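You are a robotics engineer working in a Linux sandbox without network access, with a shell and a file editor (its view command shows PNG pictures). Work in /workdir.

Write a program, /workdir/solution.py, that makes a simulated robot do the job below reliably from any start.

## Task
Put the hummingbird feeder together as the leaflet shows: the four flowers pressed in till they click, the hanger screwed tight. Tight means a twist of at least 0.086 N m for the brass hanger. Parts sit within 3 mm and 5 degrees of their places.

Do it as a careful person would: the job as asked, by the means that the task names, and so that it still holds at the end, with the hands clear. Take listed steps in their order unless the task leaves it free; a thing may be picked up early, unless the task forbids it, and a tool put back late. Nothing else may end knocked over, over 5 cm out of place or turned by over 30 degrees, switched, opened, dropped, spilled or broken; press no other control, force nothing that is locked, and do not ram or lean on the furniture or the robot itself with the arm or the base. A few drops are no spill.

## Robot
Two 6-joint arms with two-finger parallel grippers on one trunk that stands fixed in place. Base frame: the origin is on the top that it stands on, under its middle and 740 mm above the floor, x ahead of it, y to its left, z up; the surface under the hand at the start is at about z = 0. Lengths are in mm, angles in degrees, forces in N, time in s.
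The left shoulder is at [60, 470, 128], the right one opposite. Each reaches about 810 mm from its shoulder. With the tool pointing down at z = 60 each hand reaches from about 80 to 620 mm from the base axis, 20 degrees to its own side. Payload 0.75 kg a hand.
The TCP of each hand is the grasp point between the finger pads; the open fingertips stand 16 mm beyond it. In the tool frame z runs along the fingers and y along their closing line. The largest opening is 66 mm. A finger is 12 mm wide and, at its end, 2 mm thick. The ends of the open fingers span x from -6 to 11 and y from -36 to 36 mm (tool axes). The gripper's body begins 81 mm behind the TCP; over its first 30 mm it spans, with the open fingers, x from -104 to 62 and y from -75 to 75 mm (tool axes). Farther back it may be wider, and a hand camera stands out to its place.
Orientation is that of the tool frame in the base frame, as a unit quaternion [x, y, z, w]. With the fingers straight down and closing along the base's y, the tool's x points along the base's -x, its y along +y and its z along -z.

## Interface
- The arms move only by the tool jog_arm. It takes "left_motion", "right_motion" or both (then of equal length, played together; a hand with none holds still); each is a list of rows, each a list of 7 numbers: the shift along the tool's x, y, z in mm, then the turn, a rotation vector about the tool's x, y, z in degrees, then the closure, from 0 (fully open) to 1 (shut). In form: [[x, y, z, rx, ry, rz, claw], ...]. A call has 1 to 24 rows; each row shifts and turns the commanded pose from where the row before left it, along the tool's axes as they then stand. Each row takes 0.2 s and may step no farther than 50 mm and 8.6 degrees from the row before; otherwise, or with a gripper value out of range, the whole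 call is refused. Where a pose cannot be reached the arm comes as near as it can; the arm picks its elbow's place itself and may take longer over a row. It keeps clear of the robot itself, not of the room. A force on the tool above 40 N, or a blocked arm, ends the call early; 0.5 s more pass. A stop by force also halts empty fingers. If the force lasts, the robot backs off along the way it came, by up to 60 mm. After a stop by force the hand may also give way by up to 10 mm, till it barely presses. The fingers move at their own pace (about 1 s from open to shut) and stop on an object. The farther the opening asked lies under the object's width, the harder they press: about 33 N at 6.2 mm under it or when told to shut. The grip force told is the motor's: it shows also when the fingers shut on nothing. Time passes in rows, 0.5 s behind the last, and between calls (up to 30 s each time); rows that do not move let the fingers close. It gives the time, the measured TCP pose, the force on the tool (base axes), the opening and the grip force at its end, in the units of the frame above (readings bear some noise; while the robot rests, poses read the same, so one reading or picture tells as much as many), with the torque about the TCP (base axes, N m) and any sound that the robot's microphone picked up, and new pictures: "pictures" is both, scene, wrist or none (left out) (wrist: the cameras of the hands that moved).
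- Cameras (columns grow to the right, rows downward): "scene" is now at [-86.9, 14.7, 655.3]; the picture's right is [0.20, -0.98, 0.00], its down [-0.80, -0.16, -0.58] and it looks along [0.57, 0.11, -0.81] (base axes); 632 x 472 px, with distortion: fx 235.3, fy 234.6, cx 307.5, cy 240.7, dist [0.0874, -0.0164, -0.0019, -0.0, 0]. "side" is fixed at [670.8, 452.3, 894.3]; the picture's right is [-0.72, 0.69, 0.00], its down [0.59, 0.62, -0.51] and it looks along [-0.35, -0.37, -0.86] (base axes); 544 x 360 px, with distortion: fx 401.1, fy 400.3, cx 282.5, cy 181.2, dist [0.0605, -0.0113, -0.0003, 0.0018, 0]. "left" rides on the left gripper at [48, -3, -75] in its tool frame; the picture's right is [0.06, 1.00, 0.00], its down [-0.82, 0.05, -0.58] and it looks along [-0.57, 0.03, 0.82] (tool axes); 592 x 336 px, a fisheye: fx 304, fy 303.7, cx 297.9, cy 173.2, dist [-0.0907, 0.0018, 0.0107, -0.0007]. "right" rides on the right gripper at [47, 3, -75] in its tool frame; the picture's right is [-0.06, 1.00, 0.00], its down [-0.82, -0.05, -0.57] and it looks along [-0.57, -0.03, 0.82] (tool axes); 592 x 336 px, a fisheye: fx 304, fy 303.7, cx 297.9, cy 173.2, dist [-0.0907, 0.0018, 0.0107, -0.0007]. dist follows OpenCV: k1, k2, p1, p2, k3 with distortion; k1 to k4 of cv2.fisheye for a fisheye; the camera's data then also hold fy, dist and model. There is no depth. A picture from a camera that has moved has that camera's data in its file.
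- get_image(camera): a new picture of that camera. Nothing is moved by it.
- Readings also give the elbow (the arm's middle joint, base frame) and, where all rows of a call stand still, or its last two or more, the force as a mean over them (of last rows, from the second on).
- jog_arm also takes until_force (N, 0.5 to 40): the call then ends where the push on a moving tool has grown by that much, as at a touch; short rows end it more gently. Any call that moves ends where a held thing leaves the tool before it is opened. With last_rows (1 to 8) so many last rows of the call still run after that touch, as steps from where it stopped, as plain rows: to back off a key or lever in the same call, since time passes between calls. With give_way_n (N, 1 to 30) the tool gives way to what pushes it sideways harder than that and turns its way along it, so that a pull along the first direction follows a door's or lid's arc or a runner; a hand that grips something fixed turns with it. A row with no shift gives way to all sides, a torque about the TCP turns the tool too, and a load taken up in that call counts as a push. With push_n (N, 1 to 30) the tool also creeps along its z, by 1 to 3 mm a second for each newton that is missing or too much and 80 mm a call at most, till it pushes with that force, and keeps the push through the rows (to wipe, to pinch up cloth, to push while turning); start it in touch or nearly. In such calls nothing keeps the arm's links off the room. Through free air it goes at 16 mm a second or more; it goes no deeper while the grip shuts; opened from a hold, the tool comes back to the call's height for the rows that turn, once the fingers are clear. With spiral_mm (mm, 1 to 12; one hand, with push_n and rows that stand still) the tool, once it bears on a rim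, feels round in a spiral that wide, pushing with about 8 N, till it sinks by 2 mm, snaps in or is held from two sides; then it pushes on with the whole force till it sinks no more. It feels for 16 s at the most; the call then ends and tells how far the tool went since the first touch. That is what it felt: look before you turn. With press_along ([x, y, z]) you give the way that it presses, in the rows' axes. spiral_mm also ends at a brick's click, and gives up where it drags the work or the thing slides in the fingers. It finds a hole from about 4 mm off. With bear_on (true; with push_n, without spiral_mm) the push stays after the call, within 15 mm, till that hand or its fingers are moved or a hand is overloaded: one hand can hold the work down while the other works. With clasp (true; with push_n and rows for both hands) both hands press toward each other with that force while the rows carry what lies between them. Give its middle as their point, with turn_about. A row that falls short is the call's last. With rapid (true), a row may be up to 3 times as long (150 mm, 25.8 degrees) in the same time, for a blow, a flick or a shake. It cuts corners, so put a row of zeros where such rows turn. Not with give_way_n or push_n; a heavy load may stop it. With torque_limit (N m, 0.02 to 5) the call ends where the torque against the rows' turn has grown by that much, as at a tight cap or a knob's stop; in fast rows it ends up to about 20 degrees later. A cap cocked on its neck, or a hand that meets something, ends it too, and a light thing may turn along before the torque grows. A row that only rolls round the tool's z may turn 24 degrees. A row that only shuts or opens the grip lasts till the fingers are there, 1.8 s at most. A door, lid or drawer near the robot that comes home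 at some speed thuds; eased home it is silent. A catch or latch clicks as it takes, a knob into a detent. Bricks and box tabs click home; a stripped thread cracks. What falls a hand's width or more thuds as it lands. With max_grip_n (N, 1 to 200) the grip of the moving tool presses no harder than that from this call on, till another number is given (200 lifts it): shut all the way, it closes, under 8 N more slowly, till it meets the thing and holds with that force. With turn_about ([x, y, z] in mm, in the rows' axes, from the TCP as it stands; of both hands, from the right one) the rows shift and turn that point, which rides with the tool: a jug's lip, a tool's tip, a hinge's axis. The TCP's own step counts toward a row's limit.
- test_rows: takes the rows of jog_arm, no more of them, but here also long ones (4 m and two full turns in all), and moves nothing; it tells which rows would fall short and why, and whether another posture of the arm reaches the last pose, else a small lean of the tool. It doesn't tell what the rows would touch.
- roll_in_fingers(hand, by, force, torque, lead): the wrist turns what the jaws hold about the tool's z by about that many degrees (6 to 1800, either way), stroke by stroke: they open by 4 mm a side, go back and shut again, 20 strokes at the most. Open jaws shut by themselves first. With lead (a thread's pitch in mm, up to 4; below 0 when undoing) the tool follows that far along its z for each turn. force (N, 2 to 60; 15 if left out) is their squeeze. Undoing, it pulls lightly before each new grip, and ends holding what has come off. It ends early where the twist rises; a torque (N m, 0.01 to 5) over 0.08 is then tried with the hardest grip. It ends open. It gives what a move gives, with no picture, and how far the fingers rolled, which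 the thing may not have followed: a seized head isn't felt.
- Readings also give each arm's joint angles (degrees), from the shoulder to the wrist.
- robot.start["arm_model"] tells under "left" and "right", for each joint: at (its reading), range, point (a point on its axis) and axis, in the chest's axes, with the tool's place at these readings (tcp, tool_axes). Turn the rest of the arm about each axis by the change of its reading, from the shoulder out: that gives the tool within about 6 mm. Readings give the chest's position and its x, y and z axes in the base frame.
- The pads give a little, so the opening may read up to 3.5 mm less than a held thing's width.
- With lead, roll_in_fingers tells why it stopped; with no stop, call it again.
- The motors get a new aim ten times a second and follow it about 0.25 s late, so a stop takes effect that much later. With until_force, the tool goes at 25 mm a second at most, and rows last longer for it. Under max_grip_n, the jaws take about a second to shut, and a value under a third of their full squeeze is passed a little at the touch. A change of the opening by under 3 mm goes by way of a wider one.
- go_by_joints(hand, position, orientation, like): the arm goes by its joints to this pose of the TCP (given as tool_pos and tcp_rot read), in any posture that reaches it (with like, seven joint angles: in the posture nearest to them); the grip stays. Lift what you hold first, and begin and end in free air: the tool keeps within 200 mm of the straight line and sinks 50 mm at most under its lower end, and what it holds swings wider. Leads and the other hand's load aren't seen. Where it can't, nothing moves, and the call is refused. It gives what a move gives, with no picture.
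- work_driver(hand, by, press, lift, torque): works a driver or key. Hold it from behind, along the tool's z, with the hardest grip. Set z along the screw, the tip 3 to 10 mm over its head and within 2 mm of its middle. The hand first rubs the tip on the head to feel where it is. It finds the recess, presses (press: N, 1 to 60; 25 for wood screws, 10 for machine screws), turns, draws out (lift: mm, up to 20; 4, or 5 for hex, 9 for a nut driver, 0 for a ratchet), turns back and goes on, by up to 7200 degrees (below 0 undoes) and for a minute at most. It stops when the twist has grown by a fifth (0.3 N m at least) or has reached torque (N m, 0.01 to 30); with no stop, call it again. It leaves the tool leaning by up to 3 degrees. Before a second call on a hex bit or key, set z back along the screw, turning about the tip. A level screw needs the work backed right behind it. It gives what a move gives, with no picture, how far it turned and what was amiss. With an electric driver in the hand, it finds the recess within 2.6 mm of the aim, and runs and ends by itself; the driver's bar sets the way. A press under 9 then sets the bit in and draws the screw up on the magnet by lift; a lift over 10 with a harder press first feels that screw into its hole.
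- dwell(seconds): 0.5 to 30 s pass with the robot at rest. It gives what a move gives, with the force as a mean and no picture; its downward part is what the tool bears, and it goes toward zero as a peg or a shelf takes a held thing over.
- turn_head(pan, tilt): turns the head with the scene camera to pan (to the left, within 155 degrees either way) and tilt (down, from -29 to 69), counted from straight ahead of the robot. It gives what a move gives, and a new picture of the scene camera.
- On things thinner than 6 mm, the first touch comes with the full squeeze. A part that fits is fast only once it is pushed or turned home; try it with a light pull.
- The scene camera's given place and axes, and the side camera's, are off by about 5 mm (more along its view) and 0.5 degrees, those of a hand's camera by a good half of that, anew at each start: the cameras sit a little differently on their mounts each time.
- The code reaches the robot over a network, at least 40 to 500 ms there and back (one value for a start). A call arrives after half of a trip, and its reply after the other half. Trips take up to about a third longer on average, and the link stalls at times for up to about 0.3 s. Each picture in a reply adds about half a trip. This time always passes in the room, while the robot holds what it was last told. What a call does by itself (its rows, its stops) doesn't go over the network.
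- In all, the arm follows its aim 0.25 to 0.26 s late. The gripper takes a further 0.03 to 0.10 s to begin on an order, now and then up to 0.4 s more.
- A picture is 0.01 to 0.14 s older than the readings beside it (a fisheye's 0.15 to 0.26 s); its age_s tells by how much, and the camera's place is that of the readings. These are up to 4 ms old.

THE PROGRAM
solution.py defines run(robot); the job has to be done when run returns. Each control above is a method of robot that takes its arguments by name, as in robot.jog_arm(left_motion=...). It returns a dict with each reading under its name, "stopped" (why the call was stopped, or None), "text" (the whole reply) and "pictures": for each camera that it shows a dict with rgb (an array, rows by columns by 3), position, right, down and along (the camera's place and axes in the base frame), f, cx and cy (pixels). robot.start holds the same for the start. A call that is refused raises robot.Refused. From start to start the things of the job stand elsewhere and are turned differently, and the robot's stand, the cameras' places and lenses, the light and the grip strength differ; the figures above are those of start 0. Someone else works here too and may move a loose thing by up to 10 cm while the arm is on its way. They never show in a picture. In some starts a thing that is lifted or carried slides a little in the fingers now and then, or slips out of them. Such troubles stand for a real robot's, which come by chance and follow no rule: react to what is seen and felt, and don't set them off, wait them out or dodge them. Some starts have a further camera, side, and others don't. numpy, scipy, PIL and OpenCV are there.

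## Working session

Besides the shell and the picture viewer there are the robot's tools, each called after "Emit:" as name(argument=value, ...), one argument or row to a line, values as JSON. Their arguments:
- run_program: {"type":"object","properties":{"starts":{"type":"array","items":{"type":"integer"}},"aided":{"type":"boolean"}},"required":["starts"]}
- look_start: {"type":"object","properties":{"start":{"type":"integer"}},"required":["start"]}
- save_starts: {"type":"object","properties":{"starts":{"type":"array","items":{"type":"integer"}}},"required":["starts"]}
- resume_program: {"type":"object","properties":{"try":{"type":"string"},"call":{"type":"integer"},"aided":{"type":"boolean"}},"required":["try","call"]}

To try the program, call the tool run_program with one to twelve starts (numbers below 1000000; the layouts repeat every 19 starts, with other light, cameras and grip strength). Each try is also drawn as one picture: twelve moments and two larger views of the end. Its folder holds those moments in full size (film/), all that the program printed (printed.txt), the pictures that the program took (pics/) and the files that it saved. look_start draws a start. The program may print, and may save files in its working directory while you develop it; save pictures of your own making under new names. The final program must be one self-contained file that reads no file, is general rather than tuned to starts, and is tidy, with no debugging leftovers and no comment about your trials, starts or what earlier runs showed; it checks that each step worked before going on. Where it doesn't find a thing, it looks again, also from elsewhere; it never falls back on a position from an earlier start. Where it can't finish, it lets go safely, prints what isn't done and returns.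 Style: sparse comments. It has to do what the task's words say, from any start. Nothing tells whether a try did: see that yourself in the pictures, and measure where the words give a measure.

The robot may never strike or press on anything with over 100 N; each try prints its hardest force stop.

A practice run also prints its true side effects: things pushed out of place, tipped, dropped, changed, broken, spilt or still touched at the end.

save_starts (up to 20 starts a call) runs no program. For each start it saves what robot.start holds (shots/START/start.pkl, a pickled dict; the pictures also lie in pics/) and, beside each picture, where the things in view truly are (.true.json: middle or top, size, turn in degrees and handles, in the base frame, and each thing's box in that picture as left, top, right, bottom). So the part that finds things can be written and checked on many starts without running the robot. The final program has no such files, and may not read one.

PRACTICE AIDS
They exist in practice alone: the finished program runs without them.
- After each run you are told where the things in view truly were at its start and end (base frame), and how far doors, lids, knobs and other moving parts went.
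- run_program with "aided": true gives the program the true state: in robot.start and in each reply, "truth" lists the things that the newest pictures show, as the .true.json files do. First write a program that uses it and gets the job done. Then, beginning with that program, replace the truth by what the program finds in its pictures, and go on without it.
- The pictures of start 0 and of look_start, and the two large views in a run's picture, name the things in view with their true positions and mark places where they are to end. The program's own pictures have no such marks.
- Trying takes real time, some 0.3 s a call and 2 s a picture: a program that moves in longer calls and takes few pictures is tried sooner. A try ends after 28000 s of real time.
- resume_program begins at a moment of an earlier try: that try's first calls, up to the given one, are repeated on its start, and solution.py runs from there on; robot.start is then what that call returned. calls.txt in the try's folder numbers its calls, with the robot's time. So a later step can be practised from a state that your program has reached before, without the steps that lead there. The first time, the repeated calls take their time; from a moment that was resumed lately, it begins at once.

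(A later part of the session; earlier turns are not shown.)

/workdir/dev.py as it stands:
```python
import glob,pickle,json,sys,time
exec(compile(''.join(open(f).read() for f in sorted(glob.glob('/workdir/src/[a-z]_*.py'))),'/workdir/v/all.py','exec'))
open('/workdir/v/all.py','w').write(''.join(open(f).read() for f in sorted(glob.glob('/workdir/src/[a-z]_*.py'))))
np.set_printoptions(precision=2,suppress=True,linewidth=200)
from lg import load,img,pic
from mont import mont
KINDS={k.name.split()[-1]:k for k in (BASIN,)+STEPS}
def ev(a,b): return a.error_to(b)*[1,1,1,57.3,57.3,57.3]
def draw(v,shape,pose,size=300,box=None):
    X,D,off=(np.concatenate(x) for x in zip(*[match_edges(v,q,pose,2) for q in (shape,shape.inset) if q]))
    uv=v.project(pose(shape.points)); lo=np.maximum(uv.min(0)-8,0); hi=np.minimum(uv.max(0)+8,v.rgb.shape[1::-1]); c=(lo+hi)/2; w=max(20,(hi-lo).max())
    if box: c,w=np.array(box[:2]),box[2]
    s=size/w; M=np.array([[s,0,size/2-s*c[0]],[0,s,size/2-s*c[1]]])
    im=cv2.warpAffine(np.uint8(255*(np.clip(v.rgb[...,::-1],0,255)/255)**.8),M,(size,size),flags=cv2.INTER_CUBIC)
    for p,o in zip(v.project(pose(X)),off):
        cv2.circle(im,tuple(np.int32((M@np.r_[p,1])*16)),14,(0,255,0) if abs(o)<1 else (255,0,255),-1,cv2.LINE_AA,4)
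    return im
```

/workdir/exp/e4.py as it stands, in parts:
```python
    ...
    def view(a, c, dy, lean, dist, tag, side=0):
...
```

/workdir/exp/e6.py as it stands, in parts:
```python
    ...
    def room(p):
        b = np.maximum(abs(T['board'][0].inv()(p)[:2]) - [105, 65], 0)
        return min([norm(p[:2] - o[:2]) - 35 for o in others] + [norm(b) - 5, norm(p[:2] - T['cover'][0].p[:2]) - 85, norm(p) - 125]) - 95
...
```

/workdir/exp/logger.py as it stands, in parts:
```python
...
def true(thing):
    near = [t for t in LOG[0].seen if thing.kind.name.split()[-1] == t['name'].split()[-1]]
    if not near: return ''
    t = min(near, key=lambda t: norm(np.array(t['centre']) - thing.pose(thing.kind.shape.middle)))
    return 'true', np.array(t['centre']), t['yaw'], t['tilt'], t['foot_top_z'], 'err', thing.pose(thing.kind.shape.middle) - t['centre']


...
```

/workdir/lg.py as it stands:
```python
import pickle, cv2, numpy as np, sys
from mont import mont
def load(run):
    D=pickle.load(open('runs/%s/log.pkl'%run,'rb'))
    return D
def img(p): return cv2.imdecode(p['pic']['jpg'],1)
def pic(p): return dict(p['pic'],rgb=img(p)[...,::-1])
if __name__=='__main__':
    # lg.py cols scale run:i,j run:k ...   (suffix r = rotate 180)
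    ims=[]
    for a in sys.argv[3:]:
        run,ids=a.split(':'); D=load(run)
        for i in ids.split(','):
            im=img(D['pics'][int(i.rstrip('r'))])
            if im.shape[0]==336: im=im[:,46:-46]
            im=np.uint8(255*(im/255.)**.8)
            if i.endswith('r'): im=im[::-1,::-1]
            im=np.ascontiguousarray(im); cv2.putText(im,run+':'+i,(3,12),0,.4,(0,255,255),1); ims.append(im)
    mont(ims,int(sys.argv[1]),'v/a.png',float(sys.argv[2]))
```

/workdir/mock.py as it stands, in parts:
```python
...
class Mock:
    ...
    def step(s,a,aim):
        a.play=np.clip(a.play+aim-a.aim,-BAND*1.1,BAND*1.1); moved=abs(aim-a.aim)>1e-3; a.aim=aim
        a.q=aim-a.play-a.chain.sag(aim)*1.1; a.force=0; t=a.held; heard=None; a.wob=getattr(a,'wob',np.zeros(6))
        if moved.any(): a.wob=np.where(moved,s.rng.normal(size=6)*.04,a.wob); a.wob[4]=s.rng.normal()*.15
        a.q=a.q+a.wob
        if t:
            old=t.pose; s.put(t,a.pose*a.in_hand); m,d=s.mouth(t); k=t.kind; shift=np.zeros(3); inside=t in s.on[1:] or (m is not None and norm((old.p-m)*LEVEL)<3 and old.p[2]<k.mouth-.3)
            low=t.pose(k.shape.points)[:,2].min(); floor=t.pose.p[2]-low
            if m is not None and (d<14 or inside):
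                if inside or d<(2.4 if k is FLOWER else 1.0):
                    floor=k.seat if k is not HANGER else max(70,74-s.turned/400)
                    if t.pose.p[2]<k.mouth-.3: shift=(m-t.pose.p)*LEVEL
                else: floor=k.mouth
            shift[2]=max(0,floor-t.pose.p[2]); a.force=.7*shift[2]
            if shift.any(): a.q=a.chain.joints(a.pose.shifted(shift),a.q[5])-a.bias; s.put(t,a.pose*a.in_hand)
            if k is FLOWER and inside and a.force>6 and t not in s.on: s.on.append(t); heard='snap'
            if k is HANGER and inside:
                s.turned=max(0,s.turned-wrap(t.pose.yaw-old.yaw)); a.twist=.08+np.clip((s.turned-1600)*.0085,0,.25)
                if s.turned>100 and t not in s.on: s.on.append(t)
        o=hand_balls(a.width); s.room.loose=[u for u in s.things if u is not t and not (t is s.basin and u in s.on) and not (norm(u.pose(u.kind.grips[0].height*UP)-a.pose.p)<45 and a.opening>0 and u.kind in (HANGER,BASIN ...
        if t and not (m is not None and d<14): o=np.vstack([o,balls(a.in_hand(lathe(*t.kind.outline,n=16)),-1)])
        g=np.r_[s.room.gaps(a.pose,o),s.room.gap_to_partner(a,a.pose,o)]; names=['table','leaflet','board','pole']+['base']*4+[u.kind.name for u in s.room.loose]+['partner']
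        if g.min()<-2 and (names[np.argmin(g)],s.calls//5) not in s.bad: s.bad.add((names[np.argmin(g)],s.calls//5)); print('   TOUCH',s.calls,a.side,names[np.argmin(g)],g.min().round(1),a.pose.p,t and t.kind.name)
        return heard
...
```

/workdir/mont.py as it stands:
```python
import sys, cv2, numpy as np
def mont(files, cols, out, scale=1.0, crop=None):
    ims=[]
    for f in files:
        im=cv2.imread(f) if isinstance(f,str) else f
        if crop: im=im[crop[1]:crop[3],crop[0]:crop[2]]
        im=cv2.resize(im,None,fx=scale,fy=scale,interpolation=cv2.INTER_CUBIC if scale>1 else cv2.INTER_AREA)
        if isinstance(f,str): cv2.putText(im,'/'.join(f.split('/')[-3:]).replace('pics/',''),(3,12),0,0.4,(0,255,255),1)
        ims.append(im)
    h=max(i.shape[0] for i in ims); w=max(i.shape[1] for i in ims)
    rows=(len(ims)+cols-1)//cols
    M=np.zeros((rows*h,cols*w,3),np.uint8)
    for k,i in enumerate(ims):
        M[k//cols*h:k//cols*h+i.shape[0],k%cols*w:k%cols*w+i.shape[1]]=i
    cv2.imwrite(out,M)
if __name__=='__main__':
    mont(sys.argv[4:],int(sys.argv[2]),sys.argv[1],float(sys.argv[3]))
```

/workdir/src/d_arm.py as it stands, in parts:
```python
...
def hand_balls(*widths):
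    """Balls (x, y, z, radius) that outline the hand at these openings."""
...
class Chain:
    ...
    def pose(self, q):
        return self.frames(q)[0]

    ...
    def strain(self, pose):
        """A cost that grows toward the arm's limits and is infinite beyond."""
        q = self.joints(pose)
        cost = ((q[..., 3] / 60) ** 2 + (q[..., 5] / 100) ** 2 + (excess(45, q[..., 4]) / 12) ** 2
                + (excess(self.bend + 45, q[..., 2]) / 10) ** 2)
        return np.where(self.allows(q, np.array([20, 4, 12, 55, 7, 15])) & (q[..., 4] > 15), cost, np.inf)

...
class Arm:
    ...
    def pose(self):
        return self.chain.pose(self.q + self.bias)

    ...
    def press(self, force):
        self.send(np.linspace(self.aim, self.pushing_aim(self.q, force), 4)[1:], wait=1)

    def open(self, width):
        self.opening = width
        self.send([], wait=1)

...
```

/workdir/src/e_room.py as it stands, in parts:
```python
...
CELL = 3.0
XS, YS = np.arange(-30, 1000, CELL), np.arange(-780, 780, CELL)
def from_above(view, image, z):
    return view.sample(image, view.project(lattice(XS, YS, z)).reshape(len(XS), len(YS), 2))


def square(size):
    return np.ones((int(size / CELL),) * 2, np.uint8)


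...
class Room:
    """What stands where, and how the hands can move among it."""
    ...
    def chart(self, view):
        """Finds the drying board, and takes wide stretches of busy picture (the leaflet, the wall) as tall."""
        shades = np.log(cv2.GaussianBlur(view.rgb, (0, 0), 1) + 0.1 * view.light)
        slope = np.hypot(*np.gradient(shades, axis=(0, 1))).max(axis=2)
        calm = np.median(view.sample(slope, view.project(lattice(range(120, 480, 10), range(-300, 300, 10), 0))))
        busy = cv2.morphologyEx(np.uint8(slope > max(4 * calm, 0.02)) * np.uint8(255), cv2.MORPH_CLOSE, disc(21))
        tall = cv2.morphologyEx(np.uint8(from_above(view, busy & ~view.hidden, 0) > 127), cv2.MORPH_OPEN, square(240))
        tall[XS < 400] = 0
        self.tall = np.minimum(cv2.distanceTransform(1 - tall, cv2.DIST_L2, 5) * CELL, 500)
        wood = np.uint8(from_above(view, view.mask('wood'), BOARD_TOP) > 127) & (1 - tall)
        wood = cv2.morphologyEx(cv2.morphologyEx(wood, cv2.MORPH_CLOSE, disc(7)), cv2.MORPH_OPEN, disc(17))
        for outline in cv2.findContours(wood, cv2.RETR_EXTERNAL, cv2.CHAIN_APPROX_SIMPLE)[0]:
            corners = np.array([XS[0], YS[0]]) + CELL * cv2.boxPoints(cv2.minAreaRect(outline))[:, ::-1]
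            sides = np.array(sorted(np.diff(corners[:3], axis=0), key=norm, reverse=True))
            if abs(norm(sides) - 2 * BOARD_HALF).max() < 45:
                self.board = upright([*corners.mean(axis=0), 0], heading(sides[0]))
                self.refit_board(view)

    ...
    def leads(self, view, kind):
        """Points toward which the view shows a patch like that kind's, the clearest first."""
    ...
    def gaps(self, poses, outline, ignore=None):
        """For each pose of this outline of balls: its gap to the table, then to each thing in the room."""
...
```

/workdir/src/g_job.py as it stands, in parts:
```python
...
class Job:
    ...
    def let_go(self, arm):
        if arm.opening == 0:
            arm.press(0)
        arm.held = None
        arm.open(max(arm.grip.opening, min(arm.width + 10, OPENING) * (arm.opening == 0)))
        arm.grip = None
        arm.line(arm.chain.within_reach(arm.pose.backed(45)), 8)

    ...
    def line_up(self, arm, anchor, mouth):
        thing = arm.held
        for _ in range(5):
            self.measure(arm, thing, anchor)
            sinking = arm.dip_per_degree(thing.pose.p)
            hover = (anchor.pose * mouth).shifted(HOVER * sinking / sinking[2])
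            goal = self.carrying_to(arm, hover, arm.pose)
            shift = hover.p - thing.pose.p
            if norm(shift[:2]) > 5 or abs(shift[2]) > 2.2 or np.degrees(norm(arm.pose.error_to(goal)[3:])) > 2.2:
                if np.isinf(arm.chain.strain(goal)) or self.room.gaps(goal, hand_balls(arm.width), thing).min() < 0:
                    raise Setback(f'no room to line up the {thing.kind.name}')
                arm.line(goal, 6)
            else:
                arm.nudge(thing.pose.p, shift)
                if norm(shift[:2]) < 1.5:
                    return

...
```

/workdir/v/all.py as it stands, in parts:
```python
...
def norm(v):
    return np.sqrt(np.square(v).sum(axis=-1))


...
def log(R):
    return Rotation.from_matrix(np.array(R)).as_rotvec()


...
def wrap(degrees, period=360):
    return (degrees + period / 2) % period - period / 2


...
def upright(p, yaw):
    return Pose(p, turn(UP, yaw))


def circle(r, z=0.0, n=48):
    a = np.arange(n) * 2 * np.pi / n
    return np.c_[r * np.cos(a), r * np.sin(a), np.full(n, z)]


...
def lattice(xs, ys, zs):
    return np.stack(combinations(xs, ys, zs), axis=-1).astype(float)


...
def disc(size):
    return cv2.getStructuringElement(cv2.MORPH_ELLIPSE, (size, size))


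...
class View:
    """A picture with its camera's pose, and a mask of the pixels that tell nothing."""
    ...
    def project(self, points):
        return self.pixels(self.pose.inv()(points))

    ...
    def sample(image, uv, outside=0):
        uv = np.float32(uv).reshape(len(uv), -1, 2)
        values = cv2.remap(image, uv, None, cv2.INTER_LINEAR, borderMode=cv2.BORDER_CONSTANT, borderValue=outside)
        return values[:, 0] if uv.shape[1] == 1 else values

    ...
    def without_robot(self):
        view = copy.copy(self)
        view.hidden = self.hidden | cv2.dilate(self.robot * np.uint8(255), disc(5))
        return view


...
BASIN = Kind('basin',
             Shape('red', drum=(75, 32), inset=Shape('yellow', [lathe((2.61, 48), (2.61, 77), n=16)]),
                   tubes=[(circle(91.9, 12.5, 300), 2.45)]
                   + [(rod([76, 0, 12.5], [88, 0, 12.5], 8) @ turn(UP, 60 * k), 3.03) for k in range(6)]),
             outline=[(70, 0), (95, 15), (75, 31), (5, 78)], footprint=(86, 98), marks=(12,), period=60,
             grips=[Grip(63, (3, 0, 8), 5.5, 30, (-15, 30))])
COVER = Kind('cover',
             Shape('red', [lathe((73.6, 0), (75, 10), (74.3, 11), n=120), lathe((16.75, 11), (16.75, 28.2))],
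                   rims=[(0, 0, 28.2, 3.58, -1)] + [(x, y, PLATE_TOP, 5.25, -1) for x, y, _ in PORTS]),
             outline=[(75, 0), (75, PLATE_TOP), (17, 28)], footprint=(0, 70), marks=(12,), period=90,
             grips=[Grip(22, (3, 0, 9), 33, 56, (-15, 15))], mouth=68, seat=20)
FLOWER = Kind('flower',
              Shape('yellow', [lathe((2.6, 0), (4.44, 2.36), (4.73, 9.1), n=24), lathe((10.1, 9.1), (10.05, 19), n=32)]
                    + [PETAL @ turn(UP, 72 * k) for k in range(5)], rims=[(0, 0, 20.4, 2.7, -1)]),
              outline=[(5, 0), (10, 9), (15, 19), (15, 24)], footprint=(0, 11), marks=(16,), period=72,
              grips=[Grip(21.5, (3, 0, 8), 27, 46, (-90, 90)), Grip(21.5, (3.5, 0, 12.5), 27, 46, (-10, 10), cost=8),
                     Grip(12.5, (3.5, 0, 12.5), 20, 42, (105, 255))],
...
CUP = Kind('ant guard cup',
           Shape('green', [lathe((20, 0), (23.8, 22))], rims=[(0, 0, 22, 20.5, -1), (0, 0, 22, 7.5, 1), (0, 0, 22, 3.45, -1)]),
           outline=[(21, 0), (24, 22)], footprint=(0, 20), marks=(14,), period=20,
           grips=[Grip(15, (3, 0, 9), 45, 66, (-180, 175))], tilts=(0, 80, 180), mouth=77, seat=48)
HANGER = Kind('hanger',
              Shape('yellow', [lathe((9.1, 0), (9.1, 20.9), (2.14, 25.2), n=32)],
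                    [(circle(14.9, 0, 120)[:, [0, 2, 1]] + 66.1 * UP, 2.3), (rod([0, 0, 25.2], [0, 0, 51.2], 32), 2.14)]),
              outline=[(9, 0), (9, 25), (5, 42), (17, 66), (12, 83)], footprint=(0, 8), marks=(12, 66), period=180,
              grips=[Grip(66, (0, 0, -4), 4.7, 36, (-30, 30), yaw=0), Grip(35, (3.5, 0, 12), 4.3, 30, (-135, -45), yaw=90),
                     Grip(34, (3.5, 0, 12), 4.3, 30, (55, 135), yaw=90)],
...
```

```bash
cd /workdir; python3 - <<'E'
p='src/d_arm.py'; s=open(p).read()
s=s.replace("np.array([20, 4, 12, 55, 7, 15])","np.array([20, 4, 21, 55, 7, 15])")
open(p,'w').write(s)
p='src/g_job.py'; s=open(p).read()
s=s.replace("""                if np.isinf(arm.chain.strain(goal)) or self.room.gaps(goal, hand_balls(arm.width), thing).min() < 0:""","""                if self.room.gaps(goal, hand_balls(arm.width), thing).min() < 0:""")
s=s.replace("arm.press(0)","arm.press(2)")
open(p,'w').write(s)
p='mock.py'; s=open(p).read()
s=s.replace("shift[2]=max(0,floor-t.pose.p[2]);","shift[2]=max(-9*(t in s.on[1:] and k in (HANGER,FLOWER)),floor-t.pose.p[2]);")
open(p,'w').write(s)
E
ls runs; python3 - <<'E'
from dev import *
D=load('012_start19'); print([(i,e['h'],e['tag']) for i,e in enumerate(D['pics'])]); print([l['args'] for l in D['log'] if l['call']=='turn_head']); print(D['pics'][0].keys()); print(D['pics'][0]['truth'])
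E
```

```text
002_start2
003_start2
003_start5
005_start12
005_start16
006_start16
006_start22
006_start26
006_start7
007_start1
007_start13
007_start2
007_start5
008_start1
008_start13
008_start5
009_start1
010_start1
011_start1
011_start2
011_start3
012_start19
012_start21
012_start22
012_start23
012_start24
012_start26
012_start29
012_start31
012_start32
012_start34
012_start35
012_start37
[(0, 'left', ''), (1, 'right', ''), (2, 'scene', 'scene'), (3, 'left', 'basin'), (4, 'left', 'basin'), (5, 'left', 'cover'), (6, 'left', 'cup'), (7, 'right', 'basin'), (8, 'right', 'basin'), (9, 'right', 'flower'), (10, 'right', 'flower'), (11, 'right', 'flower'), (12, 'right', 'flower'), (13, 'right', 'flower'), (14, 'right', 'flower'), (15, 'right', 'flower'), (16, 'right', 'flower'), (17, 'right', 'hanger'), (18, 'right', 'hanger')]
[{'pan': 0, 'tilt': 55}]
dict_keys(['h', 'tag', 'pic', 'truth', 'r', 'n', 'bias', 'mount', 'fits'])
[{'name': 'feeder basin', 'centre': [440.0, 10.0, 39.0], 'size': [190.0, 187.0, 78.0], 'yaw': 91.0, 'tilt': 0, 'foot_top_z': [0.0, 78.0]}, {'name': 'feeder cover', 'centre': [533.0, 336.0, 14.0], 'size': [153.0, 153.0, 28.0], 'yaw': -132.0, 'tilt': 0, 'foot_top_z': [0.0, 28.0]}, {'name': 'ant guard cup', 'centre': [230.0, 251.0, 11.0], 'size': [48.0, 48.0, 22.0], 'yaw': 48.0, 'tilt': 0, 'foot_top_z': [0.0, 22.0]}, {'name': 'brass hanger', 'centre': [263.0, -154.0, 42.0], 'size': [36.0, 19.0, 83.0], 'yaw': -116.0, 'tilt': 0, 'foot_top_z': [0.0, 83.0]}, {'name': 'feeder flower', 'centre': [495.0, -237.0, 12.0], 'size': [28.0, 28.0, 24.0], 'yaw': -26.0, 'tilt': 0, 'foot_top_z': [0.0, 24.0]}, {'name': 'feeder flower', 'centre': [479.0, -129.0, 12.0], 'size': [28.0, 28.0, 24.0], 'yaw': 141.0, 'tilt': 0, 'foot_top_z': [0.0, 24.0]}, {'name': 'feeder flower',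 'centre': [270.0, 10.0, 12.0], 'size': [28.0, 28.0, 24.0], 'yaw': -39.0, 'tilt': 0, 'foot_top_z': [0.0, 24.0]}, {'name': 'feeder flower', 'centre': [238.0, -267.0, 12.0], 'size': [28.0, 28.0, 24.0], 'yaw': 150.0, 'tilt': 0, 'foot_top_z': [0.0, 24.0]}, {'name': 'drying board', 'centre': [370.0, -280.0, 14.0], 'size': [210.0, 130.0, 28.0], 'yaw': -90.0, 'tilt': 0, 'foot_top_z': [0.0, 28.0]}, {'name': 'feeder leaflet', 'centre': [651.0, -5.0, 133.0], 'size': [420.0, 193.0, 265.0], 'yaw': -90.0, 'tilt': 0, 'foot_top_z': [0.0, 265.0]}]
```

```bash
cd /workdir; cat > t11.py <<'E'
from dev import *
class Rb: pass
ims=[]
for n in (19,21,22,23,24,26,29,31,32,34,35,37):
    D=load('012_start%d'%n); e=D['pics'][2]; v=View(pic(e)).without_robot(); room=Room([]); t0=time.time(); room.chart(v)
    T=e['truth']; b=[t for t in T if 'board' in t['name']][0]
    print(n,'board',None if room.board is None else (room.board.p[:2]-b['centre'][:2],round(wrap(room.board.yaw-b['yaw'],180),1)),'t %.1f'%(time.time()-t0),end=' ')
    im=from_above(v,np.uint8(v.rgb[...,::-1]),0).copy(); im[(room.tall>0)&(room.tall<5)]=(255,0,255)
    def P(p): return (int((p[1]-YS[0])/CELL),int((p[0]-XS[0])/CELL))
    if room.board is not None: cv2.polylines(im,[np.array([P(p) for p in room.board(np.array([[1,1,0],[1,-1,0],[-1,-1,0],[-1,1,0]])*[105,65,0])])],True,(255,255,0))
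    l=[t for t in T if 'leaflet' in t['name']][0]; cv2.polylines(im,[np.array([P(p) for p in upright(l['centre'],l['yaw'])(np.array([[1,1,0],[1,-1,0],[-1,-1,0],[-1,1,0]])*[210,96,0])])],True,(0,255,255))
    for k in (BASIN,COVER,CUP,HANGER,FLOWER):
        L=room.leads(v,k); out=[]
        for t in T:
            if KINDS.get(t['name'].split()[-1]) is k:
                d=[norm((p-t['centre'])[:2]) for p in L]; out.append('%d:%.0f'%(np.argmin(d),min(d)) if d else '-')
        print(k.name[-5:],len(L),out,end=' ')
        for p in L: cv2.circle(im,P(p),int(k.radius/3),(255,255,255) if k is not HANGER else (0,0,0))
    print(); ims.append(im[::-1,::-1].copy())
mont(ims,4,'v/a.png',1)
E
python3 t11.py
```

```text
19 board (array([-0.38,  4.53]), np.float64(0.4)) t 0.1 Traceback (most recent call last):
  File "/workdir/t11.py", line 11, in <module>
    l=[t for t in T if 'leaflet' in t['name']][0]; cv2.polylines(im,[np.array([P(p) for p in upright(l['centre'],l['yaw'])(np.array([[1,1,0],[1,-1,0],[-1,-1,0],[-1,1,0]])*[210,96,0])])],True,(0,255,255))
      ~~~~~~~~~~~~~~~~~~~~~~~~~~~~~~~~~~~~~~~~^^^
IndexError: list index out of range
```

View /workdir/v/a.png

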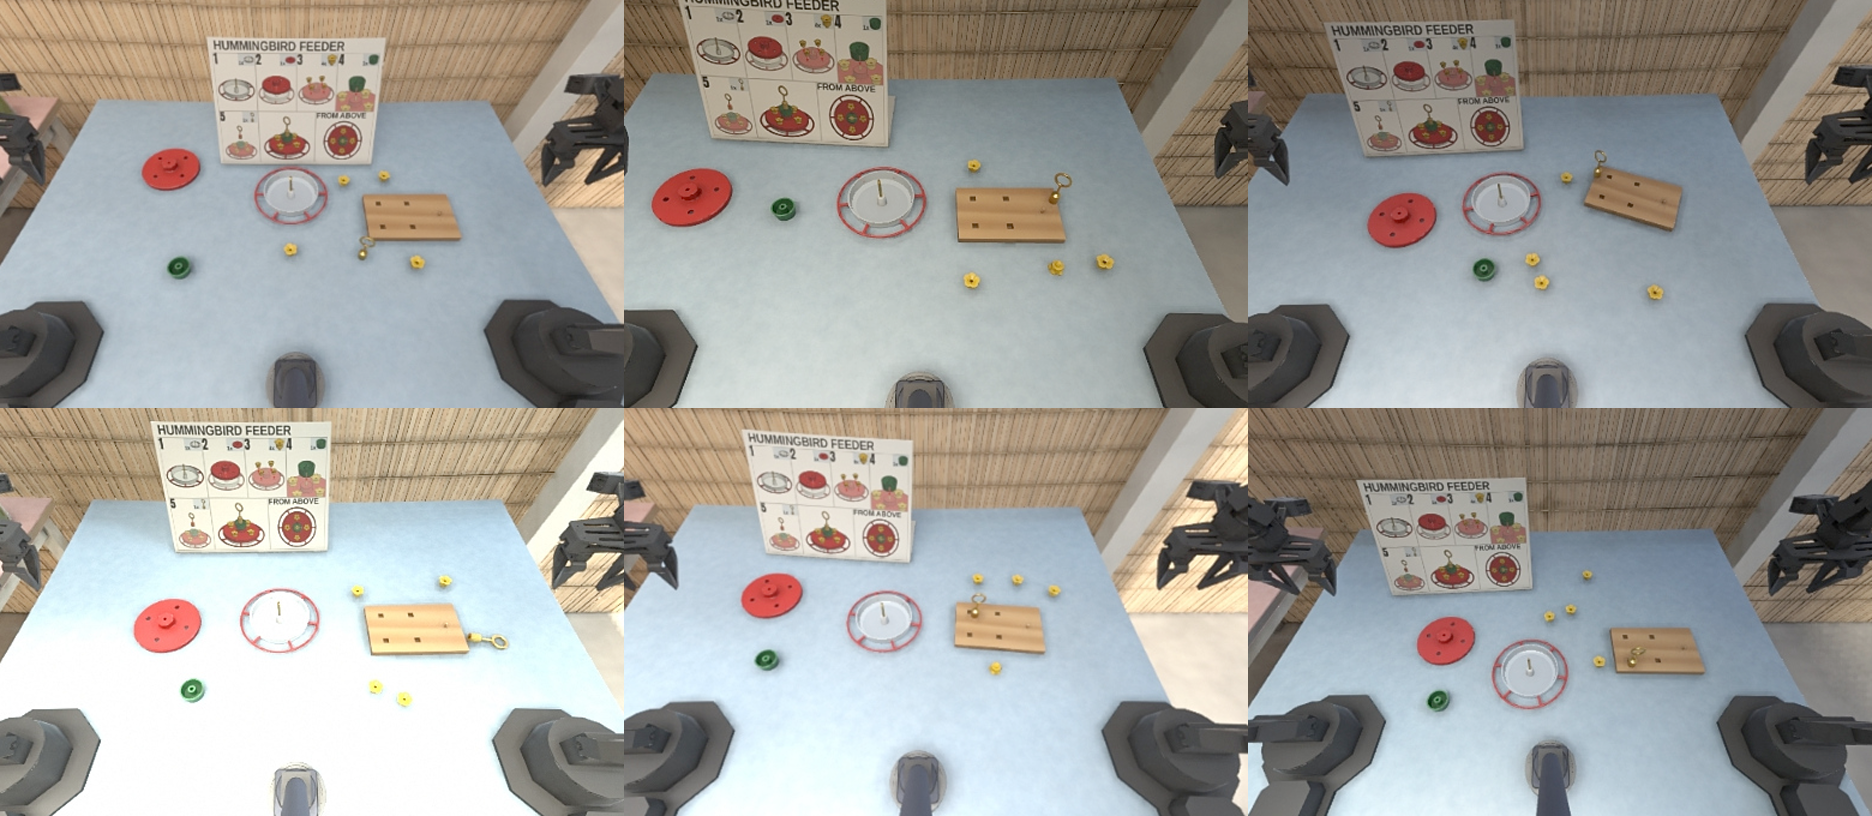

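```bash
cd /workdir; python3 - <<'E'
s=open('t11.py').read()
s=s.replace("l=[t for t in T if 'leaflet' in t['name']][0];","l=[t for t in json.load(open(glob.glob('shots/%d/pics/*scene.true.json'%(n%19))[0]))['things']+T+[dict(name='leaflet',centre=[0,0,0],yaw=0)] if 'leaflet' in t['name']][0];")
open('t11.py','w').write(s)
E
python3 t11.py
```

```text
19 board (array([-0.38,  4.53]), np.float64(0.4)) t 0.1 basin 1 ['0:328'] cover 1 ['0:13'] d cup 1 ['0:11'] anger 4 ['0:9'] lower 4 ['2:4', '2:107', '0:5', '1:3'] 
21 board (array([6.72, 0.24]), np.float64(-0.3)) t 0.1 basin 3 ['0:9'] cover 1 ['0:8'] d cup 3 ['0:10'] anger 9 ['4:15'] lower 8 ['1:6', '3:11', '2:8', '0:8'] 
22 board (array([ 2.81, -5.01]), np.float64(0.5)) t 0.1 basin 2 ['0:3'] cover 1 ['0:7'] d cup 1 ['0:1'] anger 7 ['4:10'] lower 5 ['0:7', '3:8', '1:4', '2:4'] 
23 board (array([7.11, 0.73]), np.float64(0.5)) t 0.1 basin 2 ['0:5'] cover 1 ['0:4'] d cup 1 ['0:6'] anger 9 ['4:33'] lower 9 ['1:8', '3:10', '0:7', '2:10'] 
24 board (array([12.19,  7.85]), np.float64(-0.4)) t 0.1 basin 2 ['0:11'] cover 1 ['0:6'] d cup 1 ['0:12'] anger 9 ['5:26'] lower 9 ['3:14', '0:13', '2:15', '1:14'] 
26 board (array([  6.06, -13.08]), np.float64(-0.2)) t 0.1 basin 2 ['0:11'] cover 1 ['0:13'] d cup 1 ['0:11'] anger 9 ['4:23'] lower 6 ['3:17', '2:14', '0:13', '1:15'] 
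29 board (array([-3.14, -3.85]), np.float64(-0.1)) t 0.1 basin 2 ['0:7'] cover 1 ['0:12'] d cup 1 ['0:2'] anger 9 ['0:6'] lower 5 ['1:3', '2:8', '0:4', '4:7'] 
31 board (array([-11.99,  -3.06]), np.float64(0.3)) t 0.1 basin 4 ['0:8'] cover 3 ['0:16'] d cup 2 ['0:9'] anger 9 ['5:4'] lower 9 ['1:8', '3:12', '2:11', '0:8'] 
32 board (array([ 0.09, -4.63]), np.float64(0.1)) t 0.1 basin 2 ['0:4'] cover 1 ['0:6'] d cup 1 ['0:1'] anger 9 ['1:7'] lower 6 ['0:6', '1:5', '2:6', '3:4'] 
34 board (array([7.87, 7.37]), np.float64(-0.2)) t 0.1 basin 2 ['0:13'] cover 1 ['0:10'] d cup 1 ['0:10'] anger 9 ['3:8'] lower 7 ['2:10', '1:13', '3:9', '0:5'] 
35 board (array([-14.,   8.]), np.float64(0.0)) t 0.1 basin 2 ['1:7'] cover 1 ['0:13'] d cup 1 ['0:3'] anger 9 ['5:21'] lower 6 ['3:16', '0:4', '1:12', '2:10'] 
37 board (array([  5.75, -10.92]), np.float64(0.3)) t 0.1 basin 4 ['0:9'] cover 4 ['0:9'] d cup 2 ['0:8'] anger 9 ['0:14'] lower 9 ['3:16', '1:13', '0:15', '2:10'] 
```

View /workdir/v/a.png

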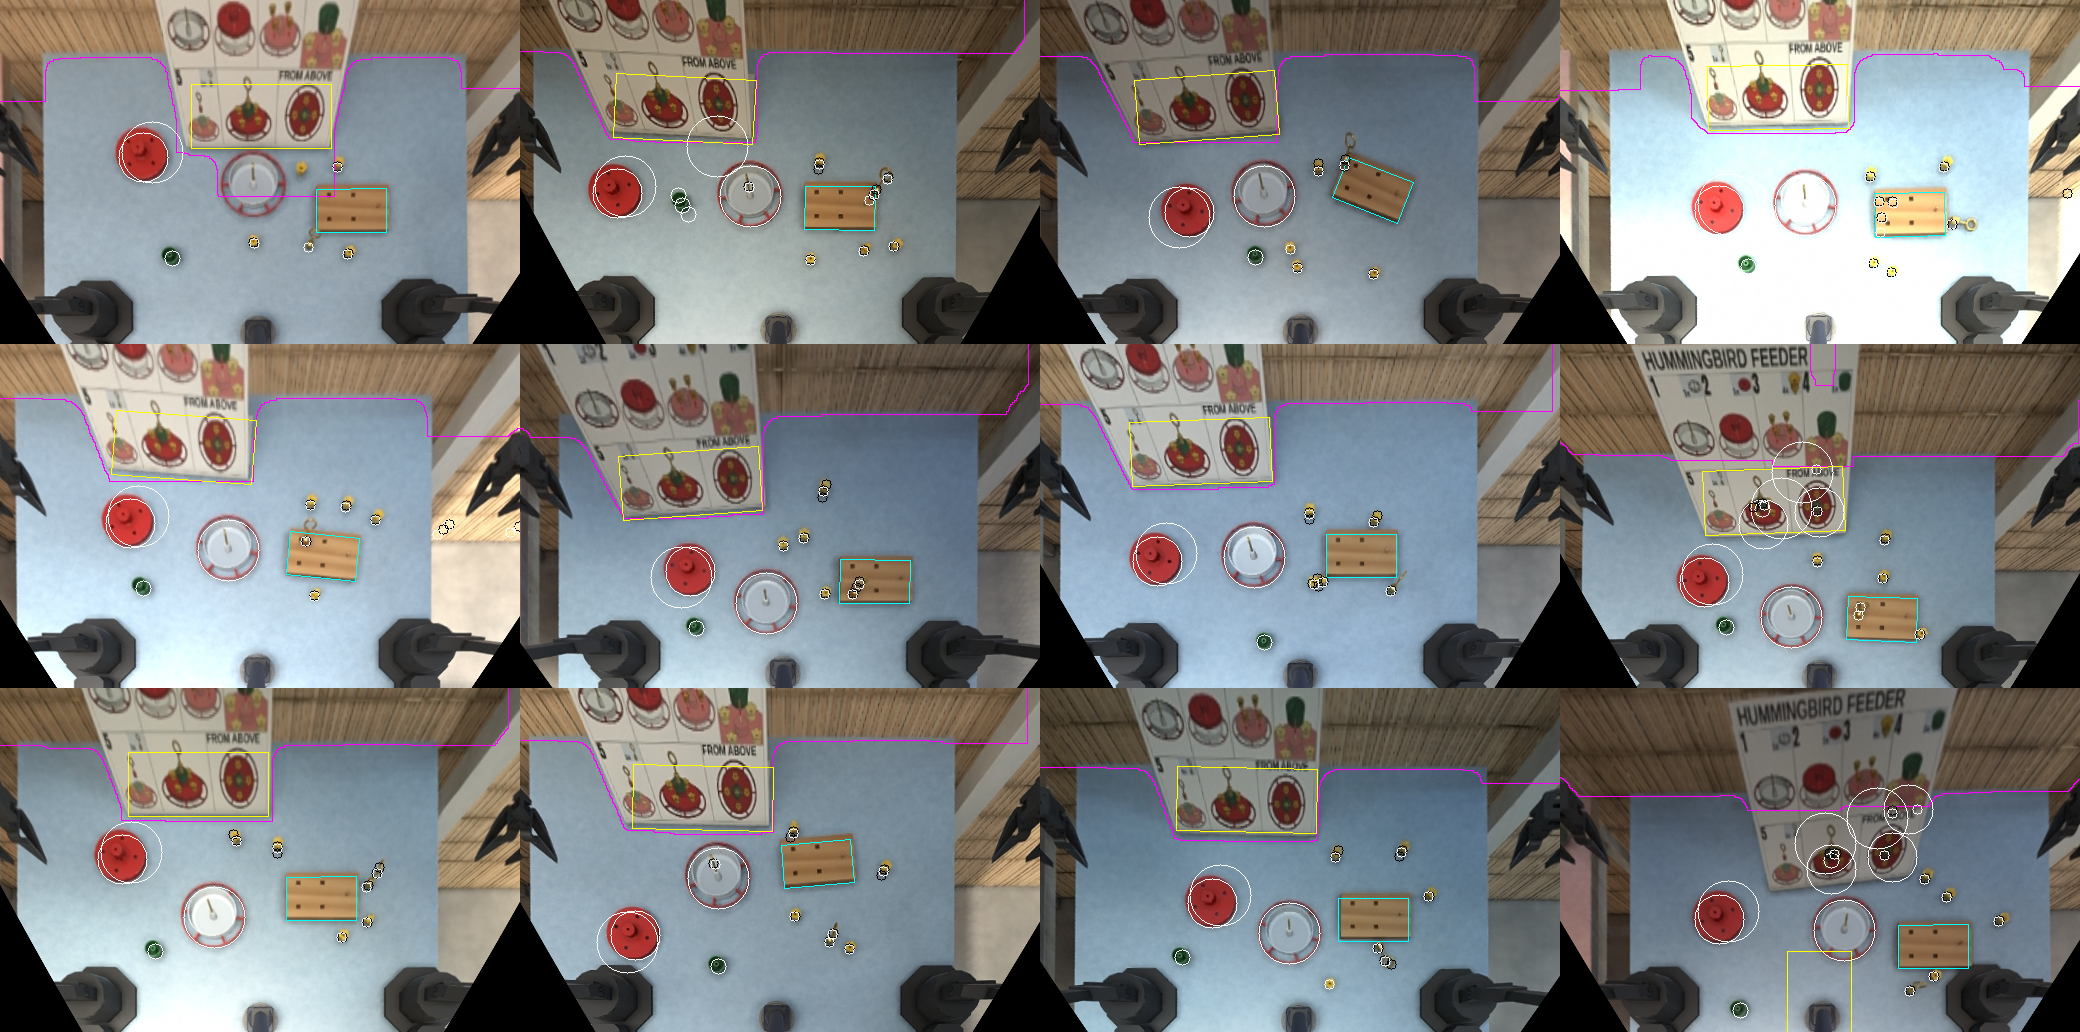

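```bash
cd /workdir; python3 - <<'E'
p='src/e_room.py'; s=open(p).read()
a=s.index('        """Finds the drying board'); b=s.index("        tall[XS < 400] = 0")
s=s[:a]+'''        """Finds the drying board, and takes wide stretches that are not plain table (the leaflet, the wall) as tall."""
        shades = np.log(cv2.GaussianBlur(view.rgb, (0, 0), 1) + 0.1 * view.light)
        slope = np.hypot(*np.gradient(shades, axis=(0, 1))).max(axis=2)
        usual = np.median(view.sample(slope, view.project(lattice(range(120, 480, 10), range(-300, 300, 10), 0))))
        labels = ndimage.label(cv2.morphologyEx(np.uint8(slope < max(3 * usual, 0.015)), cv2.MORPH_OPEN, disc(7)))[0]
        table = labels == 1 + np.argmax(np.bincount(labels.ravel())[1:])
        other = from_above(view, np.uint8(~table) * np.uint8(255) & ~view.hidden, 0) > 127
        tall = cv2.erode(cv2.morphologyEx(np.uint8(other), cv2.MORPH_OPEN, square(270)), disc(5))
'''+s[b:]
open(p,'w').write(s)
E
python3 t11.py | cut -c1-220; cat > t12.py <<'E'
from dev import *
ims=[]
for f in sorted(glob.glob('shots/*/start.pkl')):
    st=pickle.load(open(f,'rb')); v=View(st['pictures']['scene']).without_robot(); room=Room([]); room.chart(v)
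    im=from_above(v,np.uint8(v.rgb[...,::-1]),0).copy(); im[(room.tall>0)&(room.tall<9)]=(255,0,255)
    def P(p): return (int((p[1]-YS[0])/CELL),int((p[0]-XS[0])/CELL))
    if room.board is not None: cv2.polylines(im,[np.array([P(p) for p in room.board(np.array([[1,1,0],[1,-1,0],[-1,-1,0],[-1,1,0]])*[105,65,0])])],True,(255,255,0),2)
    ims.append(im[::-1,::-1].copy())
mont(ims,6,'v/b.png',.6)
E
python3 t12.py
```

```text
19 board (array([ -65.5, -417.5]), np.float64(-90.0)) t 0.1 basin 2 ['0:8'] cover 1 ['0:13'] d cup 1 ['0:11'] anger 6 ['0:9'] lower 5 ['2:7', '3:10', '0:5', '1:3'] 
21 board (array([6.72, 0.24]), np.float64(-0.3)) t 0.1 basin 3 ['0:9'] cover 1 ['0:8'] d cup 3 ['0:10'] anger 9 ['4:15'] lower 8 ['1:6', '3:11', '2:8', '0:8'] 
22 board (array([ 2.81, -5.01]), np.float64(0.5)) t 0.1 basin 2 ['0:3'] cover 1 ['0:7'] d cup 1 ['0:1'] anger 7 ['4:10'] lower 5 ['0:7', '3:8', '1:4', '2:4'] 
23 board (array([7.11, 0.73]), np.float64(0.5)) t 0.1 basin 2 ['0:5'] cover 1 ['0:4'] d cup 1 ['0:6'] anger 9 ['4:33'] lower 9 ['1:8', '3:10', '0:7', '2:10'] 
24 board (array([12.19,  7.85]), np.float64(-0.4)) t 0.1 basin 2 ['0:11'] cover 1 ['0:6'] d cup 1 ['0:12'] anger 9 ['4:26'] lower 7 ['3:14', '0:13', '2:15', '1:14'] 
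26 board (array([  6.06, -13.08]), np.float64(-0.2)) t 0.1 basin 2 ['0:11'] cover 1 ['0:13'] d cup 1 ['0:11'] anger 9 ['4:23'] lower 6 ['3:17', '2:14', '0:13', '1:15'] 
29 board (array([-3.14, -3.85]), np.float64(-0.1)) t 0.1 basin 2 ['0:7'] cover 1 ['0:12'] d cup 1 ['0:2'] anger 9 ['0:6'] lower 5 ['1:3', '2:8', '0:4', '4:7'] 
31 board (array([-11.99,  -3.06]), np.float64(0.3)) t 0.1 basin 2 ['0:8'] cover 1 ['0:16'] d cup 1 ['0:9'] anger 9 ['4:4'] lower 6 ['1:8', '3:12', '2:11', '0:8'] 
32 board (array([ 0.09, -4.63]), np.float64(0.1)) t 0.1 basin 2 ['0:4'] cover 1 ['0:6'] d cup 1 ['0:1'] anger 9 ['1:7'] lower 6 ['0:6', '1:5', '2:6', '3:4'] 
34 board (array([7.87, 7.37]), np.float64(-0.2)) t 0.1 basin 2 ['0:13'] cover 1 ['0:10'] d cup 1 ['0:10'] anger 9 ['3:8'] lower 7 ['2:10', '1:13', '3:9', '0:5'] 
35 board (array([-14.,   8.]), np.float64(0.0)) t 0.1 basin 2 ['1:7'] cover 1 ['0:13'] d cup 1 ['0:3'] anger 9 ['5:21'] lower 6 ['3:16', '0:4', '1:12', '2:10'] 
37 board (array([  5.75, -10.92]), np.float64(0.3)) t 0.1 basin 2 ['0:9'] cover 1 ['0:9'] d cup 1 ['0:8'] anger 9 ['0:14'] lower 5 ['3:16', '1:13', '0:15', '2:10'] 
```

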